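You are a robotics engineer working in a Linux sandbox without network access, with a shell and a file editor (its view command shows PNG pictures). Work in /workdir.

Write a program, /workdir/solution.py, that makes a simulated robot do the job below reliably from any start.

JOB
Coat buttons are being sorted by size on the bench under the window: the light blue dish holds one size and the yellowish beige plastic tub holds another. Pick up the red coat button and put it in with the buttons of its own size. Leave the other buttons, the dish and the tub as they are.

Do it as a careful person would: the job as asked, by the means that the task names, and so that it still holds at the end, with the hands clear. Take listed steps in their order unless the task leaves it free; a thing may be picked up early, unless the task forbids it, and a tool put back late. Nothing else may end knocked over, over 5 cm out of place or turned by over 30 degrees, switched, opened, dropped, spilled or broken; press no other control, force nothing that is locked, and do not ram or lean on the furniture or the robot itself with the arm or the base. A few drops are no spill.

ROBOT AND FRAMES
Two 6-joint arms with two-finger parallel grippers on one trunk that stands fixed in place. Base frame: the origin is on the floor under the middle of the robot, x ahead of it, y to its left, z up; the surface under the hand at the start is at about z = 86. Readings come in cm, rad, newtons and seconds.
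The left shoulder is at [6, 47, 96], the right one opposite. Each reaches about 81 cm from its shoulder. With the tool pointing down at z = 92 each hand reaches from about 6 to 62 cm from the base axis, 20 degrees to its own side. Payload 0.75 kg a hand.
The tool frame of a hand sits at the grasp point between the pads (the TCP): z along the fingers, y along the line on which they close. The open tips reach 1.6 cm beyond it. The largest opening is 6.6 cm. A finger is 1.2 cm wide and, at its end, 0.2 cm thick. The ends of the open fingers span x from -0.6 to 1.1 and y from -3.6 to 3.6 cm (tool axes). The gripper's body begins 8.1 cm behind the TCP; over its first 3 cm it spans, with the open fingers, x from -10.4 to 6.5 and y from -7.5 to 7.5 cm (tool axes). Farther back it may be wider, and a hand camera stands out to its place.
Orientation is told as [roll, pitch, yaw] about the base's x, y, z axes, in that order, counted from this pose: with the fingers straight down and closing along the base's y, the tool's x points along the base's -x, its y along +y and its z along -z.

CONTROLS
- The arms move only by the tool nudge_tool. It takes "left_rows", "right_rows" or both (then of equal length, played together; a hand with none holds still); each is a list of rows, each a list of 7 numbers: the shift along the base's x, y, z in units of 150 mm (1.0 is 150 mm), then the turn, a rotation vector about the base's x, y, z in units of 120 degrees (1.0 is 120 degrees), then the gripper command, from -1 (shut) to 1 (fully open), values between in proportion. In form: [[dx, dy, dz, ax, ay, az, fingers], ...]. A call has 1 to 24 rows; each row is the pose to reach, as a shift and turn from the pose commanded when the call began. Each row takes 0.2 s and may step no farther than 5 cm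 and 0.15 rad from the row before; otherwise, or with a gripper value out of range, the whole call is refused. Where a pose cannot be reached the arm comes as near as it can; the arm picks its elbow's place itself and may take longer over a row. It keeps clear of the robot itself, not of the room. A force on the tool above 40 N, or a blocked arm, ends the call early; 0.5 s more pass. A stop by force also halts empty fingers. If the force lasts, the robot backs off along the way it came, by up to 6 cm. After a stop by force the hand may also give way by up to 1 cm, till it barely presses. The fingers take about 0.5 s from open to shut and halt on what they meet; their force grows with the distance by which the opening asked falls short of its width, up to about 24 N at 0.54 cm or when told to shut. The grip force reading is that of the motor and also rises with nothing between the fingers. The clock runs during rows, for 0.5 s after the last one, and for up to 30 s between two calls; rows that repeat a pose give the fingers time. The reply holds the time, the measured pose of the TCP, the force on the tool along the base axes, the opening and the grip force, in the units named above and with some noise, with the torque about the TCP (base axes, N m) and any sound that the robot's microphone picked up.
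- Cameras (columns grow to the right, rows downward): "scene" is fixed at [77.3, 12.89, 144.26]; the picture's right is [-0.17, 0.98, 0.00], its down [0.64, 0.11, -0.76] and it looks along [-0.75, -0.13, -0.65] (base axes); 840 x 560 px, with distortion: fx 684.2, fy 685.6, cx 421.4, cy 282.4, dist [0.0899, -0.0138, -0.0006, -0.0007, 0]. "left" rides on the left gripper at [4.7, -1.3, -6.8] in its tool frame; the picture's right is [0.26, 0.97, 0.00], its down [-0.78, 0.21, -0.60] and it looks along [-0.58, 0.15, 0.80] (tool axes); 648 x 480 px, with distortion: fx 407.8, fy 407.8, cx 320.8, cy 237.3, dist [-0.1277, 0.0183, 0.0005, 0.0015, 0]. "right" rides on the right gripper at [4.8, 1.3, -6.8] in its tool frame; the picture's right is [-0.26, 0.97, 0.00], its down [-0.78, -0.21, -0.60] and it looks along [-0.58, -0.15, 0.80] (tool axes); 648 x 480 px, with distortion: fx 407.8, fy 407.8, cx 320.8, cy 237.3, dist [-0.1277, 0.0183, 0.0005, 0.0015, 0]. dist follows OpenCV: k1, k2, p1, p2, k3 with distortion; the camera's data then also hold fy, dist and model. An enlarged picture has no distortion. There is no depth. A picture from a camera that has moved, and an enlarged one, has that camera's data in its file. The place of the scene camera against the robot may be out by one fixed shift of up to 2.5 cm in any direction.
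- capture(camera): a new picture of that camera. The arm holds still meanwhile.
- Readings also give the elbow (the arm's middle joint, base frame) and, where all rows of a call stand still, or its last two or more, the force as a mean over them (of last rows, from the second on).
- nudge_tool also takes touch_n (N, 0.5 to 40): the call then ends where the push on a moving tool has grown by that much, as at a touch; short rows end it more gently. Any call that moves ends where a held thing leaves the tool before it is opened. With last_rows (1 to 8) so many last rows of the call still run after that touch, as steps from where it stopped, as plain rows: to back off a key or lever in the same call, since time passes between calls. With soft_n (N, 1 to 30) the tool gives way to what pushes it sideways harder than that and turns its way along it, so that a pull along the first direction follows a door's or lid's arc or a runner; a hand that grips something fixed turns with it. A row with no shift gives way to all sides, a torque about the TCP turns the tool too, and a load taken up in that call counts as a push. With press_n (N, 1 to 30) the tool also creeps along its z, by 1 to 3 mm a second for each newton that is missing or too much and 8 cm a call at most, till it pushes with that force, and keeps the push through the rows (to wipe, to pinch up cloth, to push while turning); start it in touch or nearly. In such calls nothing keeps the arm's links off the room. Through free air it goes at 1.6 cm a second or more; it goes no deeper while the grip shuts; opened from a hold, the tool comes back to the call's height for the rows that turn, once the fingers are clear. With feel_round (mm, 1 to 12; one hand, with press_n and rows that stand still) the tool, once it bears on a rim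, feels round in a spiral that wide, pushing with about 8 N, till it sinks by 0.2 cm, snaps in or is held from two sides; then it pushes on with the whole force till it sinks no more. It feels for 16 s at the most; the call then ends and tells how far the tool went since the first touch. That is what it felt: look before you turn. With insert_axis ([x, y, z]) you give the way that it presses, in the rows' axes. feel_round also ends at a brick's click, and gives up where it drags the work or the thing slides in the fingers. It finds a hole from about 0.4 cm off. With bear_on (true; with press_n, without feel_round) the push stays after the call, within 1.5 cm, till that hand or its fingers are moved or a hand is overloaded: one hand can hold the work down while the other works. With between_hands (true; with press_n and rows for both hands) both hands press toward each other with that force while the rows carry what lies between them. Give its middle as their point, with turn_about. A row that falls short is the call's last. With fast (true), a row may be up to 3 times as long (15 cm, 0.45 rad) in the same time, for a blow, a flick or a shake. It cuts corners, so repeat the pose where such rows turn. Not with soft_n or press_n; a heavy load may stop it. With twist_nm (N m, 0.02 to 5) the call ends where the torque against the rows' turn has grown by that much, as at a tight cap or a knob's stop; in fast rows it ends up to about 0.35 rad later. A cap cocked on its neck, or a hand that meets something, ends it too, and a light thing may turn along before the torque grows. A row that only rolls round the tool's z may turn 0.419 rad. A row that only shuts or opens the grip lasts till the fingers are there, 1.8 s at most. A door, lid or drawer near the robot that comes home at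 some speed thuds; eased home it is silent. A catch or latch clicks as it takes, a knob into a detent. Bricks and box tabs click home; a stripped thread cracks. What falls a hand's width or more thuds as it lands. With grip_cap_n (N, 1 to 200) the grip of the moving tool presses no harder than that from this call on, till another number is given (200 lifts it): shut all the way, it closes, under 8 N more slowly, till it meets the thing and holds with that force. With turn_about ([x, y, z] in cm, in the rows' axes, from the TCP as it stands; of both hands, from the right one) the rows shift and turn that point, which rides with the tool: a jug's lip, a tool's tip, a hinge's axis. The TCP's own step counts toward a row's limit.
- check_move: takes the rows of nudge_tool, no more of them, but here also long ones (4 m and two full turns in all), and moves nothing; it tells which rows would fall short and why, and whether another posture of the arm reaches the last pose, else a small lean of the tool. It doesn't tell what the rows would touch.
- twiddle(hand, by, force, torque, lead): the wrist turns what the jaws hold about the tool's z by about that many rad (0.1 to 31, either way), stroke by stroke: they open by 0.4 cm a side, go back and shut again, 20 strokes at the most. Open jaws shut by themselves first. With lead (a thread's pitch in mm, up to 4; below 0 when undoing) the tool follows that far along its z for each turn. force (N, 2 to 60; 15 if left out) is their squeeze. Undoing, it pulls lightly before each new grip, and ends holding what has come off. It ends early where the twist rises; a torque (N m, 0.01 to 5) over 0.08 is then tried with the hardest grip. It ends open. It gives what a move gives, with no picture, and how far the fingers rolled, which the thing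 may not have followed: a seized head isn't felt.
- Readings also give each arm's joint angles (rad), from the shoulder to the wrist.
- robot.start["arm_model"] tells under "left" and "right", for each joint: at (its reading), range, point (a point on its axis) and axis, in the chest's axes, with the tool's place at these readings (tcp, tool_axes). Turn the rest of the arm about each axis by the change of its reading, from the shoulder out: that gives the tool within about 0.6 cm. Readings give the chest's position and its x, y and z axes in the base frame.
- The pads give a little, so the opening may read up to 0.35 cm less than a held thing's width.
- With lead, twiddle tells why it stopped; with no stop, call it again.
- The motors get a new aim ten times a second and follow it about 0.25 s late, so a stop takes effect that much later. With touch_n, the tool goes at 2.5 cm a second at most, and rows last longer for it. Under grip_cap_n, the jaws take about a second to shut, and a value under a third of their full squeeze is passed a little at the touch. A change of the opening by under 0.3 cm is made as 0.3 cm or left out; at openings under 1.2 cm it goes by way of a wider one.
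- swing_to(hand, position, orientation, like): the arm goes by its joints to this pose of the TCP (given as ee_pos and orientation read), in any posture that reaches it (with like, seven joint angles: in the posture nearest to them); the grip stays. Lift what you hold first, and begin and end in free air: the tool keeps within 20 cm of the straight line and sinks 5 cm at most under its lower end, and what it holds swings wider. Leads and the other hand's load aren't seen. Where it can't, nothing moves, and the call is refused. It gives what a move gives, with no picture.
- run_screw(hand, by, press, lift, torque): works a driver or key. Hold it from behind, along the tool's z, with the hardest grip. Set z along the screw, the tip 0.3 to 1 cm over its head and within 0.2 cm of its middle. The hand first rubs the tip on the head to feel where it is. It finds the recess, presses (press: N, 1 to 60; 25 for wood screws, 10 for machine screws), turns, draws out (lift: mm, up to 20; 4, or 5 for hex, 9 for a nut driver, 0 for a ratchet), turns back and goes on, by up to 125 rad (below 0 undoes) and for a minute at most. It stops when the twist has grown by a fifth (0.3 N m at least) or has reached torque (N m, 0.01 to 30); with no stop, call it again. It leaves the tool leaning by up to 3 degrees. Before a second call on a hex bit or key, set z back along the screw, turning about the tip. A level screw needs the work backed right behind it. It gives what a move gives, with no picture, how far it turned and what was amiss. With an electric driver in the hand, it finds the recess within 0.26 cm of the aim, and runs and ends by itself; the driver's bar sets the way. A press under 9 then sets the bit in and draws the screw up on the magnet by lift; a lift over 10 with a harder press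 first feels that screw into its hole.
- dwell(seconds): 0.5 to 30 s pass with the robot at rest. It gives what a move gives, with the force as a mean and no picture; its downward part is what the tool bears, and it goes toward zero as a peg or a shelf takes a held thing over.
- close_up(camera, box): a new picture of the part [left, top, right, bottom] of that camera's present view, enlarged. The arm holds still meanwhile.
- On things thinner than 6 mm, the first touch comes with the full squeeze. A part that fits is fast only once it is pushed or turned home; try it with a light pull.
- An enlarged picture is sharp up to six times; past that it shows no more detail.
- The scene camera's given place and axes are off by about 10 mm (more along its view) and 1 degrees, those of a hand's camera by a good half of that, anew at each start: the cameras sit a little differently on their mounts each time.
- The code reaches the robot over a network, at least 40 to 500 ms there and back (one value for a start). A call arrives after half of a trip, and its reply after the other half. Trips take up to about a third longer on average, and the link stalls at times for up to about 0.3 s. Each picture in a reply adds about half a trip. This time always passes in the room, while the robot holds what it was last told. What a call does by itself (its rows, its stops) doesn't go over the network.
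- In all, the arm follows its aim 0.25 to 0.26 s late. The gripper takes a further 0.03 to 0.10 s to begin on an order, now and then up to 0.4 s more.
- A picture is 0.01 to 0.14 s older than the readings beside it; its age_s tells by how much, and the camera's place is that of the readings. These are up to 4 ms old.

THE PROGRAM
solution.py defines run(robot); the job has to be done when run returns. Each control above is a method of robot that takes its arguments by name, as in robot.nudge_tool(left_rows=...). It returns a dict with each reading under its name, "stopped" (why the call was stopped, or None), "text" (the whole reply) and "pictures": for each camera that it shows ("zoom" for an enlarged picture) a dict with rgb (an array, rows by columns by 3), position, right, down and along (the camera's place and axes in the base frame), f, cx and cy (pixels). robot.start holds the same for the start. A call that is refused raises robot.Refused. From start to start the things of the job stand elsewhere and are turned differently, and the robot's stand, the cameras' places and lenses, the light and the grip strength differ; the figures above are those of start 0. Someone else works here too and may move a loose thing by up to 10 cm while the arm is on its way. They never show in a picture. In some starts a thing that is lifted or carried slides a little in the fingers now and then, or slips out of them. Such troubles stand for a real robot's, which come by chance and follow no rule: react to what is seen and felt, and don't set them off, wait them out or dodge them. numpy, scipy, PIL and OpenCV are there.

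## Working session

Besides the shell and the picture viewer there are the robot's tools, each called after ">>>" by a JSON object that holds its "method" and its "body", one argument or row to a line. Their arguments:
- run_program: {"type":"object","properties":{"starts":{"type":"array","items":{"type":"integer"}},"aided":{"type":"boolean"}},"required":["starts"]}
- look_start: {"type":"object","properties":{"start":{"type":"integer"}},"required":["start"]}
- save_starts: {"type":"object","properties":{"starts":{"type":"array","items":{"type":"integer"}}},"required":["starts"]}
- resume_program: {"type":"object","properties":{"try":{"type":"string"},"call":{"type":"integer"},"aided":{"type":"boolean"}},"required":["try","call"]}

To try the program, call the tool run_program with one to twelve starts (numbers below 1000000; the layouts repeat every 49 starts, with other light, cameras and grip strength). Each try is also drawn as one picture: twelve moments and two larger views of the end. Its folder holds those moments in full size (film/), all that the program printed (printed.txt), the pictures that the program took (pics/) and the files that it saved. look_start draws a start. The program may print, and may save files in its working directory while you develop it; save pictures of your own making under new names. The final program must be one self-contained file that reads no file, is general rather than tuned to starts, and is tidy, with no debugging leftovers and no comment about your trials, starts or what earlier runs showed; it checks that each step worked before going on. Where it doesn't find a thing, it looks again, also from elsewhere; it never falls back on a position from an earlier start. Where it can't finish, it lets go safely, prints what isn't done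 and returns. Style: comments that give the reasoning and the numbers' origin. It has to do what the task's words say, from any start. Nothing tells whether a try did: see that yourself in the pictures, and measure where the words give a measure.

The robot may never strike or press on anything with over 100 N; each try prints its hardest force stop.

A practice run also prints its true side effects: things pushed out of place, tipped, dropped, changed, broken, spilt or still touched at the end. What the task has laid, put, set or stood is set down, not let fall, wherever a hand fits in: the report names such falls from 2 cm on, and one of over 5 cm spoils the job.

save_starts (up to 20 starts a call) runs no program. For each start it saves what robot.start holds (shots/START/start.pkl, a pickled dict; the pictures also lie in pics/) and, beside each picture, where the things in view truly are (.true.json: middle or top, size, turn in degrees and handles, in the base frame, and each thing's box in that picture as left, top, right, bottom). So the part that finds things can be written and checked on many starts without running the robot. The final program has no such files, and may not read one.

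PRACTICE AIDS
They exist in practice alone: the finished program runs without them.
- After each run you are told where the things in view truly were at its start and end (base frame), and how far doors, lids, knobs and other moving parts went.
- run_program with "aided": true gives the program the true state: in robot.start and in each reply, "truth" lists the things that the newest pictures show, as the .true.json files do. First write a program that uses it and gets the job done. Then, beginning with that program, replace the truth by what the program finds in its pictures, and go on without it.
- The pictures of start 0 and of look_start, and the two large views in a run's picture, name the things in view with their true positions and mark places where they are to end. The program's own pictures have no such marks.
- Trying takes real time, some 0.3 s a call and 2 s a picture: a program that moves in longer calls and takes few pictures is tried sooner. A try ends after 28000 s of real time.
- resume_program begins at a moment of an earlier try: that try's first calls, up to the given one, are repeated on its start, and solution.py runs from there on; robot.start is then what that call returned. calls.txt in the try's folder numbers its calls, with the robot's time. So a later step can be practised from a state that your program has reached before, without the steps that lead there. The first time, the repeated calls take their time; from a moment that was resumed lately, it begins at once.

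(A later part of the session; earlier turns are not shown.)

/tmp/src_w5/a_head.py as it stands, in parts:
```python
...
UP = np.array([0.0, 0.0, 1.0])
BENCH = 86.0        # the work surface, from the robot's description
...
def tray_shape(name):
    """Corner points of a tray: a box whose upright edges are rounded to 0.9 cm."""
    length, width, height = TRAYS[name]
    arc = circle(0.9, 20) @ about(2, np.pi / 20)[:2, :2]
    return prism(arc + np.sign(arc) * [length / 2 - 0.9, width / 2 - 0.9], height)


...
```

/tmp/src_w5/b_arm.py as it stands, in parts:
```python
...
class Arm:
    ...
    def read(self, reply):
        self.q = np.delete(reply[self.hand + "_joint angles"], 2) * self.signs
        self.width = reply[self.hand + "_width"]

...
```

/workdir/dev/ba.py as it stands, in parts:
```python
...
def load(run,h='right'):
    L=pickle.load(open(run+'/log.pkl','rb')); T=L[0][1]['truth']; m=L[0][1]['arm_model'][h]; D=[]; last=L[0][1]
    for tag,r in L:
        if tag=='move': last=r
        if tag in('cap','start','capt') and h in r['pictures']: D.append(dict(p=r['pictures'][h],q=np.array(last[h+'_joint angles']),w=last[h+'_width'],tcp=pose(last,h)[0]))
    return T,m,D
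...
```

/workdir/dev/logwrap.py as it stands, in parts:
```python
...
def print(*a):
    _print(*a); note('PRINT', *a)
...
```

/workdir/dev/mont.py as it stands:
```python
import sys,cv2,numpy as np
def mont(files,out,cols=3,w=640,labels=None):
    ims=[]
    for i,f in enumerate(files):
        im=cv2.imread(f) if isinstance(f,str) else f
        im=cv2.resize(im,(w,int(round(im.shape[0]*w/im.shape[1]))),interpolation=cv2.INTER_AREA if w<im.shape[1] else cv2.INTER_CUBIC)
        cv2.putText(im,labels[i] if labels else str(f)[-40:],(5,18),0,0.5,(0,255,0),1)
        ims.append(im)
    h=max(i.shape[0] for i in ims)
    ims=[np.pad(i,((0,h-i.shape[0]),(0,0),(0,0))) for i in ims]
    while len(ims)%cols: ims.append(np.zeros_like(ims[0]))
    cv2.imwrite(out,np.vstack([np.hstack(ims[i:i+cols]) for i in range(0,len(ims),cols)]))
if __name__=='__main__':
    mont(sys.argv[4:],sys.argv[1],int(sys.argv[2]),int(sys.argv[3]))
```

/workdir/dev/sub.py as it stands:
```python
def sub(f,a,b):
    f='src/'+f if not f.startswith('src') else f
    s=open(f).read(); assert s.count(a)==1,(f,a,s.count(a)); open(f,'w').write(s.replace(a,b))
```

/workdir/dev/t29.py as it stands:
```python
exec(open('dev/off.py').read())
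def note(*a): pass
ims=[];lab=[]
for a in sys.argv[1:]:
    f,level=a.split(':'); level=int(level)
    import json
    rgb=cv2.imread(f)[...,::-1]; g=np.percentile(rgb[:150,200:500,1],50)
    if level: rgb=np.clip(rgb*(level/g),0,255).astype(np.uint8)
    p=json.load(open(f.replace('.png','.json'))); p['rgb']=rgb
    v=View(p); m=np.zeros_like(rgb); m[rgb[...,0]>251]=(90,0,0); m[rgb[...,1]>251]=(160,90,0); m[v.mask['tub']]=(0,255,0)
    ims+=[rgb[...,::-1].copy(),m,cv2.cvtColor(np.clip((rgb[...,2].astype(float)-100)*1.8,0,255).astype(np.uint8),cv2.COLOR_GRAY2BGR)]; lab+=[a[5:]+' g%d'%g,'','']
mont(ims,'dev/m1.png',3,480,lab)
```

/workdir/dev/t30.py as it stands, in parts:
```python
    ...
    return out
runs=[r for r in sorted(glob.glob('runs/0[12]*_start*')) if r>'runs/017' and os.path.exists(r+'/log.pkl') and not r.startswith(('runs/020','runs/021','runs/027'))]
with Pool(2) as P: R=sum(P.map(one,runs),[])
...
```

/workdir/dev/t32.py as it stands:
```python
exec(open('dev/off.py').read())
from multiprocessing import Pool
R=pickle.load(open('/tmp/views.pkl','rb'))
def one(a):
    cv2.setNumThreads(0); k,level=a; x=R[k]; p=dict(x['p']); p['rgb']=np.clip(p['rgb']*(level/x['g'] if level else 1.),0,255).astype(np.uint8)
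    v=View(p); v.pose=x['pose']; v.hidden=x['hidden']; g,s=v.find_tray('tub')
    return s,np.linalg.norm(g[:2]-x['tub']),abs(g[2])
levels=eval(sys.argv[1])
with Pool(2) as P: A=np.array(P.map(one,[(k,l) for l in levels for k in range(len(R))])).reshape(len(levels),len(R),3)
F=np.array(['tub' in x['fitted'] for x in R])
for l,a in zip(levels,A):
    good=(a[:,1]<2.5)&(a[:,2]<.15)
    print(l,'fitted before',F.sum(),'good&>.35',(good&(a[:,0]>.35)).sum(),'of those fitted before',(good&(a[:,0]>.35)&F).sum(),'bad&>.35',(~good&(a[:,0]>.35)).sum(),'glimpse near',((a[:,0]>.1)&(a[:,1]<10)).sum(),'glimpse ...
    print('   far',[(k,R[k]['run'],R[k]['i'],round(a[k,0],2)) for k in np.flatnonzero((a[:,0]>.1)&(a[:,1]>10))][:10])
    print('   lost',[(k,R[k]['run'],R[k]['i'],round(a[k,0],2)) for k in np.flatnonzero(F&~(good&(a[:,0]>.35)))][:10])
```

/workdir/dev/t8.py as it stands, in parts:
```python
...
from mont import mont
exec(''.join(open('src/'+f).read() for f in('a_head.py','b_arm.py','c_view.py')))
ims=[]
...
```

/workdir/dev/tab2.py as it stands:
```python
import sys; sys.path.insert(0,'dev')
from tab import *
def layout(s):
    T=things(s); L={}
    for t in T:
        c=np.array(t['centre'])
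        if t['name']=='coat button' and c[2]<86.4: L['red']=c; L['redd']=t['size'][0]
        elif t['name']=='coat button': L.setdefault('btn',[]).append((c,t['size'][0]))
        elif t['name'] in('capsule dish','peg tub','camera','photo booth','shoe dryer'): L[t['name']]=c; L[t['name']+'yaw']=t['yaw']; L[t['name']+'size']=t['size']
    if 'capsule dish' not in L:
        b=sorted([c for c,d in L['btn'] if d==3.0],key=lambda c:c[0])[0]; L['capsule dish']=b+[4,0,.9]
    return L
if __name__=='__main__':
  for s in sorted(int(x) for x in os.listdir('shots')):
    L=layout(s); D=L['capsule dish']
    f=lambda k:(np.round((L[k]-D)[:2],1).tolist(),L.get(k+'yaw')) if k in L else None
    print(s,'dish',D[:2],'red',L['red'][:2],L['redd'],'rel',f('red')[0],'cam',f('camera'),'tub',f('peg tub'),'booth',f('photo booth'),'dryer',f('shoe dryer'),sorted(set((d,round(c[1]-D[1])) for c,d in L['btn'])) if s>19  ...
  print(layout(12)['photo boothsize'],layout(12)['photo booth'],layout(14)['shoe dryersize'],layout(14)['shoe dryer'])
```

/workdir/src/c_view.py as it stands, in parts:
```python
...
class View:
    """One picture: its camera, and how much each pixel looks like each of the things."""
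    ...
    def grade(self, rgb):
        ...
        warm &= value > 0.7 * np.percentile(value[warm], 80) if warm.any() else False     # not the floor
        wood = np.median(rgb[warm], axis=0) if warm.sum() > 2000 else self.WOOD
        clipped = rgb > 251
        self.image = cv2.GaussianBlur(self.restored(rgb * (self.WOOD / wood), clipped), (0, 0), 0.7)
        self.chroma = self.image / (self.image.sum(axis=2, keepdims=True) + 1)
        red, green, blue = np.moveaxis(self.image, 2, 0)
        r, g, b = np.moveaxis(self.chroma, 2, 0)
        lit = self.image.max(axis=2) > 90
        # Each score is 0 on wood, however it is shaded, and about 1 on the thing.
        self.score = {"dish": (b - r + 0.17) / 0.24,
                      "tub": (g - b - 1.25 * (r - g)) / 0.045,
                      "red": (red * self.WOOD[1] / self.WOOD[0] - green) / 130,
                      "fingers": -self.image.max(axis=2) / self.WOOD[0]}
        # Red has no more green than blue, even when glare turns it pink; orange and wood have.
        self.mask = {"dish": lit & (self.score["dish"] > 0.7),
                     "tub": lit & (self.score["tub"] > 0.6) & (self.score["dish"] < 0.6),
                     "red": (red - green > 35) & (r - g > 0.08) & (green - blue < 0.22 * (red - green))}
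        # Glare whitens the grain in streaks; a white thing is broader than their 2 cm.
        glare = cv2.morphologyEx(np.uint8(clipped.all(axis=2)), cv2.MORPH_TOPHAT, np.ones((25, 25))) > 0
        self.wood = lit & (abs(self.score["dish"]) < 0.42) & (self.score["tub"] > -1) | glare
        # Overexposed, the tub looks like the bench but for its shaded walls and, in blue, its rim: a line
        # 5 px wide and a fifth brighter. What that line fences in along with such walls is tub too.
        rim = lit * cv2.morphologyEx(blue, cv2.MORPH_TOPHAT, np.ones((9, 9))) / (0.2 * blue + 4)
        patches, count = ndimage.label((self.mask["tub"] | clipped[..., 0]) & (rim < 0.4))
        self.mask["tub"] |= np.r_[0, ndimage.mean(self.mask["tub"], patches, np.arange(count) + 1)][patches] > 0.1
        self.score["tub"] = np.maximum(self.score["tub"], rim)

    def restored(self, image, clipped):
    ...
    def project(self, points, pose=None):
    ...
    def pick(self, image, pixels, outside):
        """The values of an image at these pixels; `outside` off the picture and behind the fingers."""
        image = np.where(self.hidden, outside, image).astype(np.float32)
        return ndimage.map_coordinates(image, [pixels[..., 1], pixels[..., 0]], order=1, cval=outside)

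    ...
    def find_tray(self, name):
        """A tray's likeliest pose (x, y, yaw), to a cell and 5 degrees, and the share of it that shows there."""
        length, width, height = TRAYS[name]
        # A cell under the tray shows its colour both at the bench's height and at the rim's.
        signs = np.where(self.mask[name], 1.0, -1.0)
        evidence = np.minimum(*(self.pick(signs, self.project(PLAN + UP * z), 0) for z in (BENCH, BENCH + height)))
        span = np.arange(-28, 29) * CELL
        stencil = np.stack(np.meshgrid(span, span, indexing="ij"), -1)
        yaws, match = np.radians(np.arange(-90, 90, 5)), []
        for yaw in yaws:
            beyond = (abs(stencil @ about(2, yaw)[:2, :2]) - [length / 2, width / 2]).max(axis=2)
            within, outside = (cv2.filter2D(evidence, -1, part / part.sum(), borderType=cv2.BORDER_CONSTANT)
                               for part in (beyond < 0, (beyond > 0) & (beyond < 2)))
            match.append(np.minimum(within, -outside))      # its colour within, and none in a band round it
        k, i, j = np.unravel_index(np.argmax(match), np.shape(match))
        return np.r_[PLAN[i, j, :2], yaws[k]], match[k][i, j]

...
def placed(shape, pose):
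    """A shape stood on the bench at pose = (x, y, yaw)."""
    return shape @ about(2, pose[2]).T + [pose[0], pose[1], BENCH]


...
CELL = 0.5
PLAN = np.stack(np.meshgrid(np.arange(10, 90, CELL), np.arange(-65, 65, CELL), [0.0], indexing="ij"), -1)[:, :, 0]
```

>>> {"method": "run_program", "body": {
  "starts": [222,229,230,231,321,260]
}}

```text
start 222: the program ran to its end; ended at 137 s after 86 calls; force stops 0; side effects: none; picture: runs/029_start222/film.png
truly, at the start (base frame, cm): coat button middle [33.0, 3.4, 86.2], turned -87.0 degrees; capsule dish top [41.7, -5.0, 86.3], turned 0.0 degrees; camera shutter button middle [42.7, 13.0, 103.6], slid to -0.0 (shut 0.0, open 0.2); camera middle [46.7, 12.0, 94.6], turned -180.0 degrees; camera power switch middle [50.2, 13.0, 103.9], turned to -7.0 degrees (shut -7.0, open 7.0); camera lens cap middle [47.0, 19.4, 99.2], turned to 0.0 degrees (shut 0.0, open 110.0); coat button middle [37.7, -5.0, 86.6], turned 0.0 degrees; capsule dish middle [41.7, -5.0, 87.5], turned 0.0 degrees; coat button middle [45.7, -5.0, 86.6], turned 0.0 degrees; coat button middle [37.7, -29.0, 86.6], turned 0.0 degrees; peg tub middle [41.7, -29.0, 88.5], turned 0.0 degrees; coat button middle [45.7, -29.0, 86.6], turned 0.0 degrees
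truly, at the end (base frame, cm): coat button middle [42.0, -4.9, 86.6], turned -80.0 degrees; capsule dish top [41.7, -4.9, 86.3], turned 1.0 degrees; camera shutter button middle [42.7, 13.0, 103.6], slid to -0.0 (shut 0.0, open 0.2); camera power switch middle [50.2, 13.0, 103.9], turned to -7.0 degrees (shut -7.0, open 7.0); camera middle [46.7, 12.0, 94.6], turned -180.0 degrees; capsule dish middle [41.7, -4.9, 87.5], turned 1.0 degrees; coat button middle [45.7, -4.9, 86.6], turned 1.0 degrees; coat button middle [37.7, -5.0, 86.6], turned 0.0 degrees; camera lens cap middle [47.0, 19.4, 99.2], turned to 0.0 degrees (shut 0.0, open 110.0); peg tub middle [41.7, -29.0, 88.5], turned 0.0 degrees; coat button middle [45.7, -29.0, 86.6], turned 0.0 degrees; coat button middle [37.7, -29.0, 86.6], turned 0.0 degrees
truly, parts that move: camera shutter button slides from 0 (shut) to 2 (open) mm: -0 at the start, -0 to -0 on the way, -0 at the end; camera power switch turns from -7 (shut) to 7 (open) degrees: -7 at the start, -7 to -7 on the way, -7 at the end; camera lens cap turns from 0 (shut) to 110 (open) degrees: 0 at the start, 0 to 0 on the way, 0 at the end; shoe dryer lid turns from 0 (shut) to 80 (open) degrees: -0 at the start, -0 to -0 on the way, -0 at the end; shoe dryer air dial turns from 0 (shut) to 90 (open) degrees: 0 at the start, 0 to 0 on the way, 0 at the end
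The red button is 3.0 cm across; 3.0 cm in the dish
The red button lies in the dish.

start 229: the program ran to its end; ended at 125 s after 67 calls; force stops 0; side effects: none; picture: runs/029_start229/film.png
truly, at the start (base frame, cm): coat button middle [31.2, 6.4, 86.2], turned 148.0 degrees; capsule dish top [41.0, -5.0, 86.3], turned 0.0 degrees; camera shutter button middle [42.0, 13.0, 103.6], slid to -0.0 (shut 0.0, open 0.2); camera middle [46.0, 12.0, 94.6], turned -180.0 degrees; coat button middle [37.0, -5.0, 86.6], turned 0.0 degrees; camera lens cap middle [46.3, 19.4, 99.2], turned to 0.0 degrees (shut 0.0, open 110.0); camera power switch middle [49.5, 13.0, 103.9], turned to -7.0 degrees (shut -7.0, open 7.0); capsule dish middle [41.0, -5.0, 87.5], turned 0.0 degrees; coat button middle [45.0, -5.0, 86.6], turned 0.0 degrees; coat button middle [37.0, -29.0, 86.6], turned 0.0 degrees; peg tub middle [41.0, -29.0, 88.5], turned 0.0 degrees; coat button middle [45.0, -29.0, 86.6], turned 0.0 degrees
truly, at the end (base frame, cm): coat button middle [40.7, -5.2, 86.6], turned 148.0 degrees; capsule dish top [40.8, -4.6, 86.3], turned 0.0 degrees; camera shutter button middle [42.0, 13.0, 103.6], slid to -0.0 (shut 0.0, open 0.2); camera power switch middle [49.5, 13.0, 103.9], turned to -7.0 degrees (shut -7.0, open 7.0); camera middle [46.0, 12.0, 94.6], turned -180.0 degrees; capsule dish middle [40.8, -4.6, 87.5], turned 0.0 degrees; coat button middle [44.8, -4.7, 86.6], turned 0.0 degrees; coat button middle [36.8, -4.7, 86.6], turned 0.0 degrees; camera lens cap middle [46.3, 19.4, 99.2], turned to 0.0 degrees (shut 0.0, open 110.0); peg tub middle [41.0, -29.0, 88.5], turned 0.0 degrees; coat button middle [45.0, -29.0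, 86.6], turned 0.0 degrees; coat button middle [37.0, -29.0, 86.6], turned 0.0 degrees
truly, parts that move: camera shutter button slides from 0 (shut) to 2 (open) mm: -0 at the start, -0 to -0 on the way, -0 at the end; camera lens cap turns from 0 (shut) to 110 (open) degrees: 0 at the start, 0 to 0 on the way, 0 at the end; camera power switch turns from -7 (shut) to 7 (open) degrees: -7 at the start, -7 to -7 on the way, -7 at the end; shoe dryer lid turns from 0 (shut) to 80 (open) degrees: -0 at the start, -0 to -0 on the way, -0 at the end; shoe dryer air dial turns from 0 (shut) to 90 (open) degrees: 0 at the start, 0 to 0 on the way, 0 at the end
The red button is 2.9 cm across; 2.9 cm in the dish, 2.2 cm in the tub
The red button lies in the dish.

start 230: the program ran to its end; ended at 85 s after 47 calls; force stops 0; side effects: none; picture: runs/029_start230/film.png
truly, at the start (base frame, cm): coat button middle [34.2, -3.3, 86.2], turned 39.0 degrees; capsule dish top [50.0, -6.4, 86.3], turned 0.0 degrees; camera shutter button middle [51.0, 11.6, 103.6], slid to -0.0 (shut 0.0, open 0.2); coat button middle [46.0, -30.4, 86.6], turned 0.0 degrees; peg tub middle [50.0, -30.4, 88.5], turned 0.0 degrees; coat button middle [46.0, -6.4, 86.6], turned 0.0 degrees; camera middle [55.0, 10.6, 94.6], turned -180.0 degrees; coat button middle [54.0, -30.4, 86.6], turned 0.0 degrees; camera lens cap middle [55.3, 18.0, 99.2], turned to 0.0 degrees (shut 0.0, open 110.0); capsule dish middle [50.0, -6.4, 87.5], turned 0.0 degrees; camera power switch middle [58.5, 11.6, 103.9], turned to -7.0 degrees (shut -7.0, open 7.0); coat button middle [54.0, -6.4, 86.6], turned 0.0 degrees
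truly, at the end (base frame, cm): coat button middle [50.2, -6.7, 86.6], turned 30.0 degrees; capsule dish top [49.8, -6.0, 86.3], turned 0.0 degrees; camera shutter button middle [51.0, 11.6, 103.6], slid to -0.0 (shut 0.0, open 0.2); camera power switch middle [58.5, 11.6, 103.9], turned to -7.0 degrees (shut -7.0, open 7.0); capsule dish middle [49.8, -6.0, 87.5], turned 0.0 degrees; coat button middle [45.9, -6.1, 86.6], turned 0.0 degrees; coat button middle [53.9, -6.1, 86.6], turned 0.0 degrees; camera middle [55.0, 10.6, 94.6], turned -180.0 degrees; camera lens cap middle [55.3, 18.0, 99.2], turned to 0.0 degrees (shut 0.0, open 110.0); peg tub middle [50.0, -30.4, 88.5], turned 0.0 degrees
truly, parts that move: camera shutter button slides from 0 (shut) to 2 (open) mm: -0 at the start, -0 to -0 on the way, -0 at the end; camera lens cap turns from 0 (shut) to 110 (open) degrees: 0 at the start, 0 to 0 on the way, 0 at the end; camera power switch turns from -7 (shut) to 7 (open) degrees: -7 at the start, -7 to -7 on the way, -7 at the end
The red button is 2.9 cm across; 3.0 cm in the dish, 2.1 cm in the tub
The red button lies in the dish.

start 231: the program ran to its end; ended at 87 s after 54 calls; force stops 0; side effects: none; picture: runs/029_start231/film.png
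truly, at the start (base frame, cm): coat button middle [27.8, 0.1, 86.2], turned -126.0 degrees; capsule dish top [41.7, -5.0, 86.3], turned 0.0 degrees; camera shutter button middle [42.7, 13.0, 103.6], slid to -0.0 (shut 0.0, open 0.2); camera middle [46.7, 12.0, 94.6], turned -180.0 degrees; camera lens cap middle [47.0, 19.4, 99.2], turned to 0.0 degrees (shut 0.0, open 110.0); camera power switch middle [50.2, 13.0, 103.9], turned to -7.0 degrees (shut -7.0, open 7.0); coat button middle [37.7, -29.0, 86.6], turned 0.0 degrees; peg tub middle [41.7, -29.0, 88.5], turned 0.0 degrees; coat button middle [37.7, -5.0, 86.6], turned 0.0 degrees; capsule dish middle [41.7, -5.0, 87.5], turned 0.0 degrees; coat button middle [45.7, -29.0, 86.6], turned 0.0 degrees; coat button middle [45.7, -5.0, 86.6], turned 0.0 degrees
truly, at the end (base frame, cm): coat button middle [41.7, -4.8, 86.6], turned -138.0 degrees; capsule dish top [41.5, -4.6, 86.3], turned 0.0 degrees; camera shutter button middle [42.7, 13.0, 103.6], slid to -0.0 (shut 0.0, open 0.2); camera power switch middle [50.2, 13.0, 103.9], turned to -7.0 degrees (shut -7.0, open 7.0); camera middle [46.7, 12.0, 94.6], turned -180.0 degrees; capsule dish middle [41.5, -4.6, 87.5], turned 0.0 degrees; coat button middle [45.6, -4.7, 86.6], turned 0.0 degrees; coat button middle [37.6, -4.7, 86.6], turned 0.0 degrees; camera lens cap middle [47.0, 19.4, 99.2], turned to 0.0 degrees (shut 0.0, open 110.0); peg tub middle [41.7, -29.0, 88.5], turned 0.0 degrees; coat button middle [45.7, -29.0, 86.6], turned 0.0 degrees; coat button middle [37.7, -29.0, 86.6], turned 0.0 degrees
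truly, parts that move: camera shutter button slides from 0 (shut) to 2 (open) mm: -0 at the start, -0 to -0 on the way, -0 at the end; camera lens cap turns from 0 (shut) to 110 (open) degrees: 0 at the start, 0 to 0 on the way, 0 at the end; camera power switch turns from -7 (shut) to 7 (open) degrees: -7 at the start, -7 to -7 on the way, -7 at the end; shoe dryer lid turns from 0 (shut) to 80 (open) degrees: -0 at the start, -0 to -0 on the way, -0 at the end
The red button is 2.9 cm across; 3.0 cm in the dish, 2.0 cm in the tub
The red button lies in the dish.

start 321: the program ran to its end; ended at 218 s after 123 calls; force stops 0; side effects: none; picture: runs/029_start321/film.png
truly, at the start (base frame, cm): coat button middle [52.0, 9.3, 86.2], turned 4.0 degrees; capsule dish top [61.8, -5.0, 86.3], turned 0.0 degrees; camera shutter button middle [62.8, 13.0, 103.6], slid to -0.0 (shut 0.0, open 0.2); camera lens cap middle [67.1, 19.4, 99.2], turned to 0.0 degrees (shut 0.0, open 110.0); camera middle [66.8, 12.0, 94.6], turned 180.0 degrees; coat button middle [57.8, -5.0, 86.6], turned 0.0 degrees; camera power switch middle [70.3, 13.0, 103.9], turned to -7.0 degrees (shut -7.0, open 7.0); coat button middle [57.8, -29.0, 86.6], turned 0.0 degrees; capsule dish middle [61.8, -5.0, 87.5], turned 0.0 degrees; peg tub middle [61.8, -29.0, 88.5], turned 0.0 degrees; coat button middle [65.8, -5.0, 86.6], turned 0.0 degrees
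truly, at the end (base frame, cm): coat button middle [61.8, -4.7, 86.6], turned -25.0 degrees; capsule dish top [61.7, -4.7, 86.3], turned 0.0 degrees; coat button middle [57.7, -4.7, 86.6], turned 0.0 degrees; capsule dish middle [61.7, -4.7, 87.5], turned 0.0 degrees; camera shutter button middle [62.8, 13.0, 103.6], slid to -0.0 (shut 0.0, open 0.2); coat button middle [65.7, -4.7, 86.6], turned 0.0 degrees; camera power switch middle [70.3, 13.0, 103.9], turned to -7.0 degrees (shut -7.0, open 7.0); peg tub middle [61.8, -29.0, 88.5], turned 0.0 degrees; camera middle [66.8, 12.0, 94.6], turned 180.0 degrees; camera lens cap middle [67.1, 19.4, 99.2], turned to 0.0 degrees (shut 0.0, open 110.0)
truly, parts that move: camera shutter button slides from 0 (shut) to 2 (open) mm: -0 at the start, -0 to -0 on the way, -0 at the end; camera lens cap turns from 0 (shut) to 110 (open) degrees: 0 at the start, 0 to 0 on the way, 0 at the end; camera power switch turns from -7 (shut) to 7 (open) degrees: -7 at the start, -7 to -7 on the way, -7 at the end; shoe dryer lid turns from 0 (shut) to 80 (open) degrees: -0 at the start, -0 to -0 on the way, -0 at the end; shoe dryer air dial turns from 0 (shut) to 90 (open) degrees: 0 at the start, 0 to 0 on the way, 0 at the end
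The red button is 2.9 cm across; 2.9 cm in the dish, 2.1 cm in the tub
The red button lies in the dish.

start 260: the program ran to its end; ended at 202 s after 119 calls; force stops 0; side effects: none; picture: runs/029_start260/film.png
truly, at the start (base frame, cm): coat button middle [56.5, 7.6, 86.2], turned 5.0 degrees; capsule dish top [66.3, -5.0, 86.3], turned 0.0 degrees; photo booth turntable dial middle [35.5, 69.0, 89.1], turned to 0.0 degrees (shut 0.0, open 90.0); photo booth light switch middle [36.1, 61.5, 89.1], turned to -7.0 degrees (shut -7.0, open 7.0); photo booth middle [58.3, 55.0, 107.6], turned -90.0 degrees; photo booth turntable middle [60.0, 55.0, 89.9], turned to -0.0 degrees (shut 0.0, open 360.0); coat button middle [62.3, -5.0, 86.6], turned 0.0 degrees; shoe dryer air dial middle [36.0, -51.5, 89.7], turned to 0.0 degrees (shut 0.0, open 90.0); coat button middle [62.3, -29.0, 86.6], turned 0.0 degrees
truly, at the end (base frame, cm): coat button middle [66.4, -5.4, 86.6], turned -41.0 degrees; capsule dish top [66.4, -5.5, 86.3], turned 0.0 degrees; coat button middle [62.4, -5.5, 86.6], turned 0.0 degrees; capsule dish middle [66.4, -5.5, 87.5], turned 0.0 degrees; camera shutter button middle [67.3, 13.0, 103.6], slid to -0.0 (shut 0.0, open 0.2); coat button middle [70.4, -5.4, 86.6], turned 0.0 degrees; peg tub middle [66.3, -29.0, 88.5], turned 0.0 degrees; coat button middle [70.3, -29.0, 86.6], turned 0.0 degrees; camera power switch middle [74.8, 13.0, 103.9], turned to -7.0 degrees (shut -7.0, open 7.0); camera middle [71.3, 12.0, 94.6], turned -180.0 degrees; camera lens cap middle [71.6, 19.4, 99.2], turned to 0.0 degrees (shut 0.0, open 110.0)
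truly, parts that move: photo booth turntable dial turns from 0 (shut) to 90 (open) degrees: 0 at the start, 0 to 0 on the way, 0 at the end; photo booth light switch turns from -7 (shut) to 7 (open) degrees: -7 at the start, -7 to -7 on the way, -7 at the end; photo booth turntable turns from 0 (shut) to 360 (open) degrees: -0 at the start, -0 to -0 on the way, -0 at the end; shoe dryer air dial turns from 0 (shut) to 90 (open) degrees: 0 at the start, 0 to 0 on the way, 0 at the end; camera shutter button slides from 0 (shut) to 2 (open) mm: -0 at the start, -0 to -0 on the way, -0 at the end; camera power switch turns from -7 (shut) to 7 (open) degrees: -7 at the start, -7 to -7 on the way, -7 at the end; camera lens cap turns from 0 (shut) to 110 (open) degrees: 0 at the start, 0 to 0 on the way, 0 at the end; shoe dryer lid turns from 0 (shut) to 80 (open) degrees: -0 at the start, -0 to -0 on the way, -0 at the end
The red button is 3.0 cm across; 2.8 cm in the dish, 2.0 cm in the tub
The red button lies in the dish.
```

```bash
cd /workdir; sed -n 1,60p runs/029_start222/out.txt | grep -v "call\|anew red" | cut -c1-150; ls runs/029_start222/pics | grep right.png | tr '\n' ' '
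```

```text
      anew dish [42.5 -5.5  0. ] 0.60217303
      anew tub [ 42.5 -29.5   0. ] 0.14818607
   fits right fin+131/1.00/1 dis+140/0.96/1
look ['dish', 'fingers'] [ 49.85 -14.37 111.39   0.38   0.52] [0. 0.] [0.]
      anew tub [55.5  24.5  -0.26] 0.004162331
   fits right fin+131/0.98/1 dis+193/0.83/3 red+26/1.00/0
look ['dish', 'fingers', 'red'] [ 39.79  -3.77 109.69   0.66   0.5 ] [32.95  5.14] [2.85]
      anew tub [ 41.5 -28.    0. ] 0.3217247
   fits right fin+130/0.96/1 dis+89/0.96/6 red- red- red-
look ['dish', 'fingers'] [ 42.6  -32.61 111.17   0.16   0.48] [32.27  5.63] [2.86]
      anew tub [ 38.   -23.5   -1.57] 0.36255842
   fits right fin+130/0.92/0 dis+163/0.92/7 tub- red+26/0.96/1
look ['dish', 'fingers', 'red'] [ 32.98 -32.69 110.48   0.21   0.73] [31.65  5.76] [2.86]
      anew tub [ 57.5  -35.5   -0.17] 0.08006714
   fits right fin+130/0.93/0 dis+184/0.95/3 red+26/1.00/1
look ['dish', 'fingers', 'red'] [ 31.39 -28.5  110.6    0.38   0.7 ] [31.38  5.98] [2.86]
      anew tub [55.   35.5  -1.57] 4.440892e-16
   fits right fin+130/0.92/0 dis+160/0.90/2 red+26/1.00/3
look ['dish', 'fingers', 'red'] [ 47.43 -13.01 110.89  -0.01   0.56] [31.58  5.76] [2.86]
      anew tub [66.   40.5  -1.48] 4.440892e-16
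   fits right fin+130/1.00/0 dis+130/0.98/1 red-
look ['dish', 'fingers'] [ 53.86 -12.29 111.12  -0.11   0.76] [31.6   5.71] [2.86]
      anew tub [44.5  60.5  -1.31] 4.440892e-16
   fits right fin+130/1.00/0 dis+153/0.86/7 red+26/1.00/1
look ['dish', 'fingers', 'red'] [ 43.13   0.7  111.27   0.64   0.67] [31.59  5.46] [2.86]
      anew tub [ 40.5 -27.5   0. ] 0.33787292
   fits right fin-130/0.68/0 dis+146/0.97/3 red+26/1.00/2
look ['dish', 'red'] [ 32.07 -13.   111.37   0.6    0.5 ] [31.62  5.46] [2.86]
      anew tub [ 20.   -57.     1.31] 4.2188474e-16
   fits right fin+130/0.95/0 dis+180/0.93/4 red+17/1.00/1
look ['dish', 'fingers', 'red'] [ 32.38 -32.45 110.06   0.25   0.72] [31.49  5.55] [2.86]
      anew tub [ 68.   -36.    -0.96] 4.440892e-16
   fits right fin+130/0.79/0 dis+154/0.96/2 red-18/0.44/1 red-18/0.44/1 red+17/1.00/0
look ['dish', 'fingers', 'red'] [ 52.45  -1.86 111.24   0.49   0.78] [31.16  5.51] [2.86]
      anew dish [ 57.  -58.5   0. ] 0.30759564
      anew tub [ 39.   -52.5    0.35] 3.330669e-16
   fits right fin+130/1.00/0 dis- red-
look ['fingers'] [ 62.41 -35.32 110.77  -0.13   0.48] [31.15  5.51] [2.86]
      anew tub [ 21.   -59.    -0.87] 3.5527137e-16
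   fits right fin+130/0.99/0 dis+120/0.93/3 red-
000_right.png 008_right.png 010_right.png 013_right.png 015_right.png 017_right.png 022_right.png 024_right.png 028_right.png 030_right.png 035_right.png 038_right.png 042_right.png 046_right.png 048_right.png 051_right.png 053_right.png 057_right.png 059_right.png 080_right.png 088_right.png 106_right.png 
```

```bash
cd /workdir; P=runs/029_start222/pics; python3 dev/t29.py $P/013_right.png:0 $P/015_right.png:0 $P/017_right.png:0; sed -n 60,110p runs/029_start222/out.txt | grep "look\|PRINT\|pick\|lay" | cut -c1-150
```

```text
look ['dish', 'fingers'] [ 31.24 -36.25 110.86   0.17   0.67] [31.11  5.48] [2.86]
look ['dish', 'red'] [ 30.15   5.59 110.77   0.88   0.64] [31.52  5.11] [2.86]
look ['dish', 'red'] [ 32.68   2.03 110.74   0.82   0.55] [31.58  5.13] [2.87]
PRINT The red button is 3.0 cm across; 3.0 cm in the dish
pick right [31.58  5.13 86.    0.61  0.31]
look ['dish', 'red'] [28.48  2.6  98.13  0.62  0.31] [31.67  5.01] [2.89]
look ['dish', 'fingers', 'red'] [30.23  4.25 90.79  0.62  0.31] [31.74  4.97] [2.91]
look ['fingers', 'red'] [31.38  4.63 87.22  0.61  0.31] [31.83  4.94] [2.91]
look ['fingers', 'red'] [31.68  4.89 86.43  0.62  0.31] [31.89  4.92] [2.91]
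lay [40.8  -3.38 86.4   0.6   0.35] 0.08
look ['dish', 'fingers'] [39.8  -3.72 90.42  0.59  0.35] [31.92  4.89] [2.91]
```

View /workdir/dev/m1.png

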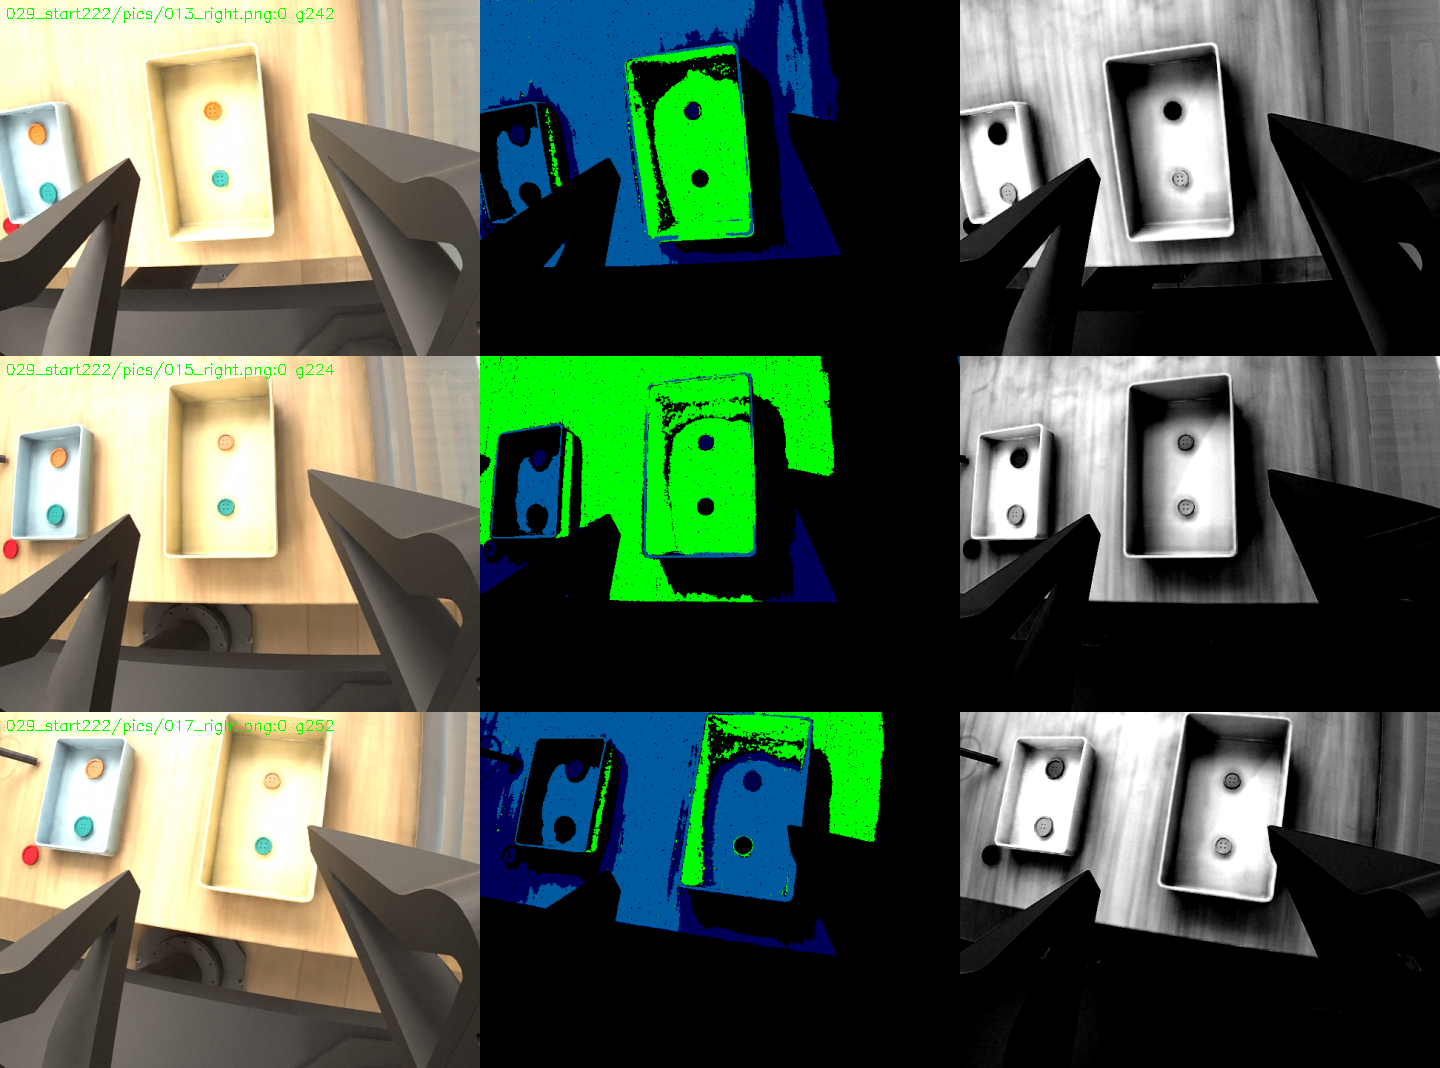

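```bash
cd /workdir; cp -r src /tmp/src_w6; python3 - <<'E'
exec(open('dev/sub.py').read())
sub('c_view.py','''        # Each score is 0 on wood, however it is shaded, and about 1 on the thing.
        self.score = {"dish": (b - r + 0.17) / 0.24,
                      "tub": (g - b - 1.25 * (r - g)) / 0.045,
''','''        yellow = (g - b - 1.25 * (r - g)) / 0.045
        # Overexposed, the tub is as yellow as the bench. Its rim always shows in blue, as a line 5 px wide
        # and a fifth brighter than what lies beside it.
        rim = lit * cv2.morphologyEx(blue, cv2.MORPH_TOPHAT, np.ones((9, 9))) / (0.2 * blue + 4)
        # Each score is 0 on wood, however it is shaded, and about 1 on the thing.
        self.score = {"dish": (b - r + 0.17) / 0.24,
                      "tub": np.maximum(yellow, rim),
''')
sub('c_view.py','''                     "tub": lit & (self.score["tub"] > 0.6) & (self.score["dish"] < 0.6),
''','''                     "tub": lit & ((yellow > 0.3) & (self.score["dish"] < 0.6) | clipped[..., 0]),
                     "rim": (rim > 0.5) & (ndimage.maximum_filter(self.score["dish"], 11) < 0.85),
''')
sub('c_view.py','''(self.score["tub"] > -1) | glare
        # Overexposed, the tub looks like the bench but for its shaded walls and, in blue, its rim: a line
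        # 5 px wide and a fifth brighter. What that line fences in along with such walls is tub too.
        rim = lit * cv2.morphologyEx(blue, cv2.MORPH_TOPHAT, np.ones((9, 9))) / (0.2 * blue + 4)
        patches, count = ndimage.label((self.mask["tub"] | clipped[..., 0]) & (rim < 0.4))
        self.mask["tub"] |= np.r_[0, ndimage.mean(self.mask["tub"], patches, np.arange(count) + 1)][patches] > 0.1
        self.score["tub"] = np.maximum(self.score["tub"], rim)
''','''(yellow > -1) | glare
''')
sub('c_view.py','''        span = np.arange(-28, 29) * CELL
''','''        # The dish's colour ends at its border; the tub's is too like the bench's, so its rim has to show there.
        border, band = -evidence, (0, 2)
        if name == "tub":
            line = ndimage.maximum_filter(self.mask["rim"], 9)      # as wide as a cell, and a little more
            border, band = self.pick(line, self.project(PLAN + UP * (BENCH + height)), 0), (-0.4, 0.1)
        span = np.arange(-28, 29) * CELL
''')
sub('c_view.py','''            within, outside = (cv2.filter2D(evidence, -1, part / part.sum(), borderType=cv2.BORDER_CONSTANT)
                               for part in (beyond < 0, (beyond > 0) & (beyond < 2)))
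            match.append(np.minimum(within, -outside))      # its colour within, and none in a band round it
''','''            parts = [(evidence, beyond < 0), (border, (beyond > band[0]) & (beyond < band[1]))]
            match.append(np.minimum(*(cv2.filter2D(plan, -1, part / part.sum(), borderType=cv2.BORDER_CONSTANT)
                                      for plan, part in parts)))
''')
E
sed -i "s/('runs\/020','runs\/021','runs\/027')/('runs\/020','runs\/021','runs\/027','runs\/028_start222')/" dev/t30.py
sed -i "s/(k,R\[k\]\['run'\],R\[k\]\['i'\],round(a\[k,0\],2))/'%s:%d %.2f'%(R[k]['run'],R[k]['i'],a[k,0])/g" dev/t32.py
cat >> dev/t32.py <<'E'
    print('   222',[(x['i'],'%.2f %.1f'%tuple(a[k,:2])) for k,x in enumerate(R) if '222' in x['run']])
E
sed -i "s/(level\/x\['g'\] if level else 1.)/max(level\/x['g'],1.)/" dev/t32.py
python3 dev/t30.py; time python3 dev/t32.py '[0,235,255,275]'
```

```text
46 236
0 fitted before 90 good&>.35 76 of those fitted before 71 bad&>.35 0 glimpse near 139 glimpse far 3
   far ['018_start29:9 0.13', '029_start222:6 0.26', '029_start222:8 0.20']
   lost ['018_start0:9 0.15', '018_start1:9 0.06', '018_start1:16 0.28', '018_start21:9 0.08', '018_start3:11 0.24', '018_start31:9 0.13', '019_start49:20 0.32', '019_start49:22 0.11', '019_start52:10 0.22', '019_start70:9 0.05']
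   222 [(6, '0.26 44.1'), (8, '0.20 37.7'), (10, '0.81 0.2'), (12, '0.71 0.3'), (14, '0.71 0.2'), (18, '0.24 6.0')]
235 fitted before 90 good&>.35 78 of those fitted before 73 bad&>.35 0 glimpse near 126 glimpse far 73
   far ['017_start102:14 0.13', '017_start68:11 0.16', '017_start68:17 0.10', '017_start76:9 0.22', '017_start76:13 0.12', '017_start76:24 0.11', '018_start0:9 0.22', '018_start0:13 0.15', '018_start1:18 0.11', '018_start18:6 0.21']
   lost ['018_start0:9 0.22', '018_start1:9 0.13', '018_start1:16 0.28', '018_start21:9 0.14', '018_start3:11 0.26', '018_start31:9 0.13', '019_start49:20 0.22', '019_start49:22 0.27', '019_start52:10 0.22', '019_start70:9 0.11']
   222 [(6, '0.26 44.1'), (8, '0.20 37.7'), (10, '0.81 0.2'), (12, '0.71 0.3'), (14, '0.71 0.2'), (18, '0.24 6.0')]
255 fitted before 90 good&>.35 77 of those fitted before 72 bad&>.35 2 glimpse near 122 glimpse far 95
   far ['017_start102:14 0.14', '017_start68:11 0.16', '017_start68:17 0.11', '017_start76:9 0.26', '017_start76:13 0.25', '017_start76:24 0.15', '018_start0:9 0.32', '018_start0:13 0.26', '018_start1:9 0.28', '018_start1:18 0.22']
   lost ['018_start0:9 0.32', '018_start1:9 0.28', '018_start1:16 0.31', '018_start21:9 0.16', '018_start3:11 0.26', '018_start31:9 0.14', '019_start49:20 0.23', '019_start49:22 0.31', '019_start52:10 0.22', '019_start70:9 0.13']
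   222 [(6, '0.26 44.1'), (8, '0.20 37.7'), (10, '0.79 0.4'), (12, '0.72 0.3'), (14, '0.71 0.2'), (18, '0.24 6.0')]
275 fitted before 90 good&>.35 74 of those fitted before 69 bad&>.35 14 glimpse near 106 glimpse far 118
   far ['017_start102:14 0.31', '017_start68:17 0.12', '017_start76:9 0.27', '017_start76:13 0.27', '017_start76:24 0.42', '018_start0:9 0.27', '018_start0:13 0.26', '018_start1:9 0.30', '018_start1:18 0.37', '018_start18:6 0.29']
   lost ['017_start76:22 0.33', '018_start0:9 0.27', '018_start1:9 0.30', '018_start1:16 0.30', '018_start21:9 0.20', '018_start3:11 0.26', '018_start31:9 0.15', '019_start49:20 0.25', '019_start49:22 0.27', '019_start52:10 0.18']
   222 [(6, '0.32 38.8'), (8, '0.21 34.4'), (10, '0.73 0.2'), (12, '0.64 0.3'), (14, '0.64 0.3'), (18, '0.23 6.0')]
real	1m56.441s
user	3m38.651s
sys	0m10.943s
```

```bash
cd /workdir; cat > dev/t33.py <<'E'
exec(open('dev/off.py').read())
R=pickle.load(open('/tmp/views.pkl','rb')); level=int(sys.argv[1]); ims=[];lab=[]
for a in sys.argv[2:]:
    x=next(x for x in R if '%s:%d'%(x['run'],x['i'])==a); p=dict(x['p']); p['rgb']=np.clip(p['rgb']*max(level/x['g'],1.),0,255).astype(np.uint8)
    v=View(p); v.pose=x['pose']; v.hidden=x['hidden']; g,s=v.find_tray('tub'); im=p['rgb'][...,::-1].copy(); im[v.mask['rim']]=(255,0,255)
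    cv2.polylines(im,[v.project(placed(tray_shape('tub')[20:],g)).astype(np.int32)],True,(0,160,0),2); ims.append(im); lab.append(a+' %.2f'%s)
mont(ims,'dev/m1.png',3,480,lab)
E
python3 dev/t33.py 255 017_start76:9 017_start76:13 018_start0:13 018_start1:18 029_start222:6 029_start222:8
```

```text
(no output)
```

View /workdir/dev/m1.png

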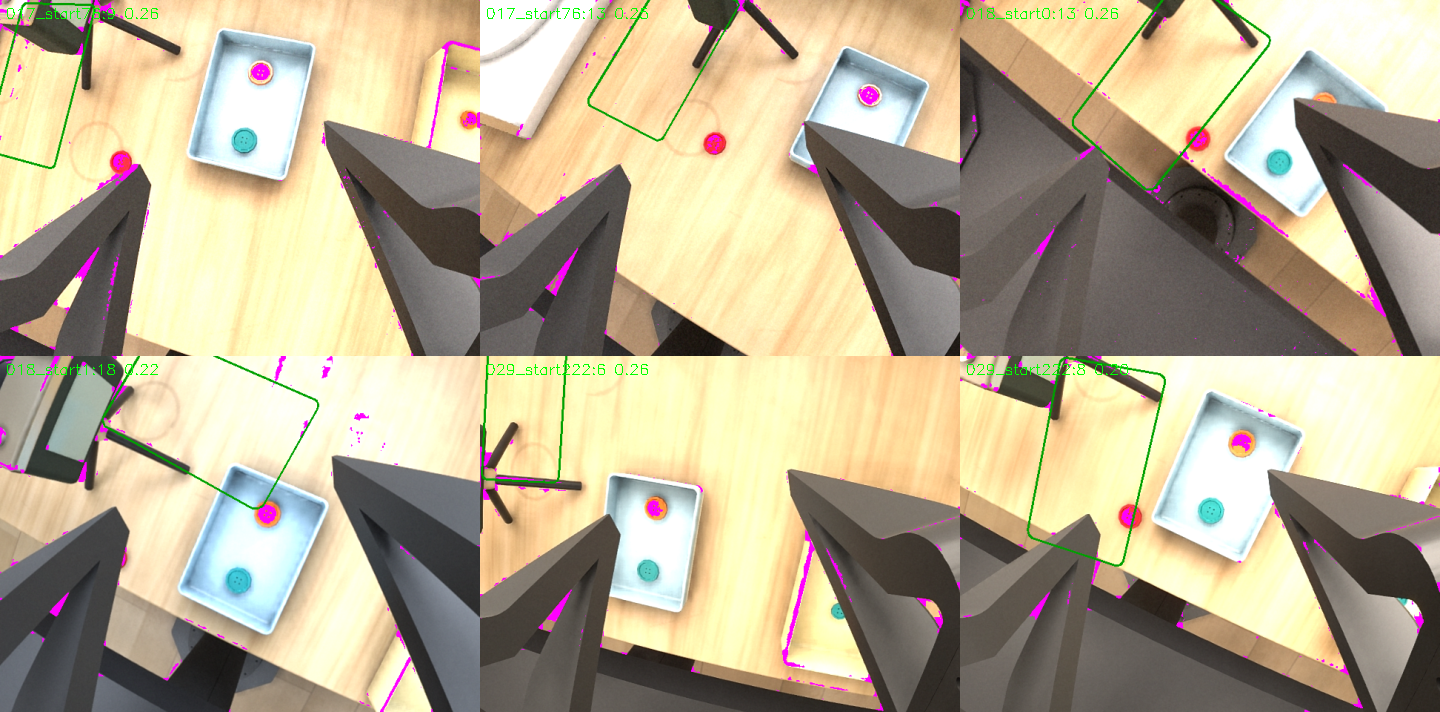

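```bash
cd /workdir; python3 - <<'E'
exec(open('dev/sub.py').read())
sub('c_view.py','''                     "rim": (rim > 0.5) & (ndimage.maximum_filter(self.score["dish"], 11) < 0.85),
''','')
sub('c_view.py','''(yellow > -1) | glare
''','''(yellow > -1) | glare
        self.rim = (rim > 0.5) & ndimage.minimum_filter(self.wood, 9)       # the tub's has that colour all round
''')
sub('c_view.py','self.mask["rim"]','self.rim')
E
sed -i "s/v.mask\['rim'\]/v.rim/" dev/t33.py; time python3 dev/t32.py '[0,235,255,275]'
```

```text
0 fitted before 90 good&>.35 76 of those fitted before 71 bad&>.35 0 glimpse near 140 glimpse far 0
   far []
   lost ['018_start0:9 0.15', '018_start1:9 0.06', '018_start1:16 0.28', '018_start21:9 0.08', '018_start3:11 0.24', '018_start31:9 0.13', '019_start49:20 0.30', '019_start49:22 0.11', '019_start52:10 0.22', '019_start70:9 0.05']
   222 [(6, '0.24 0.4'), (8, '0.10 44.0'), (10, '0.81 0.2'), (12, '0.71 0.3'), (14, '0.71 0.2'), (18, '0.24 6.0')]
235 fitted before 90 good&>.35 78 of those fitted before 73 bad&>.35 0 glimpse near 129 glimpse far 46
   far ['017_start102:14 0.12', '017_start68:11 0.13', '017_start76:9 0.15', '017_start76:24 0.11', '018_start0:9 0.19', '018_start0:13 0.12', '018_start18:6 0.17', '018_start2:20 0.20', '018_start21:9 0.13', '018_start29:9 0.16']
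   lost ['018_start0:9 0.19', '018_start1:9 0.13', '018_start1:16 0.28', '018_start21:9 0.13', '018_start3:11 0.26', '018_start31:9 0.13', '019_start49:20 0.19', '019_start49:22 0.27', '019_start52:10 0.22', '019_start70:9 0.10']
   222 [(6, '0.24 0.4'), (8, '0.10 44.0'), (10, '0.81 0.2'), (12, '0.71 0.3'), (14, '0.71 0.2'), (18, '0.24 6.0')]
255 fitted before 90 good&>.35 76 of those fitted before 71 bad&>.35 1 glimpse near 130 glimpse far 65
   far ['017_start102:14 0.14', '017_start68:11 0.15', '017_start76:9 0.17', '017_start76:13 0.17', '017_start76:24 0.15', '018_start0:9 0.27', '018_start0:13 0.22', '018_start1:9 0.26', '018_start1:18 0.13', '018_start18:6 0.17']
   lost ['018_start0:9 0.27', '018_start1:9 0.26', '018_start1:16 0.31', '018_start21:9 0.15', '018_start3:11 0.26', '018_start31:9 0.14', '019_start49:20 0.20', '019_start49:22 0.24', '019_start52:10 0.22', '019_start70:9 0.12']
   222 [(6, '0.24 0.4'), (8, '0.10 60.1'), (10, '0.79 0.4'), (12, '0.72 0.3'), (14, '0.71 0.2'), (18, '0.24 6.0')]
275 fitted before 90 good&>.35 74 of those fitted before 69 bad&>.35 8 glimpse near 115 glimpse far 90
   far ['017_start102:14 0.31', '017_start68:17 0.12', '017_start76:9 0.19', '017_start76:13 0.19', '017_start76:24 0.39', '018_start0:9 0.21', '018_start0:13 0.25', '018_start1:9 0.27', '018_start1:18 0.34', '018_start18:6 0.26']
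   lost ['017_start76:22 0.33', '018_start0:9 0.21', '018_start1:9 0.27', '018_start1:16 0.30', '018_start21:9 0.16', '018_start3:11 0.12', '018_start31:9 0.15', '019_start49:20 0.20', '019_start49:22 0.20', '019_start52:10 0.18']
   222 [(6, '0.25 16.1'), (8, '0.13 50.9'), (10, '0.73 0.2'), (12, '0.63 0.3'), (14, '0.64 0.3'), (18, '0.23 6.0')]
real	1m41.920s
user	3m10.149s
sys	0m10.162s
```

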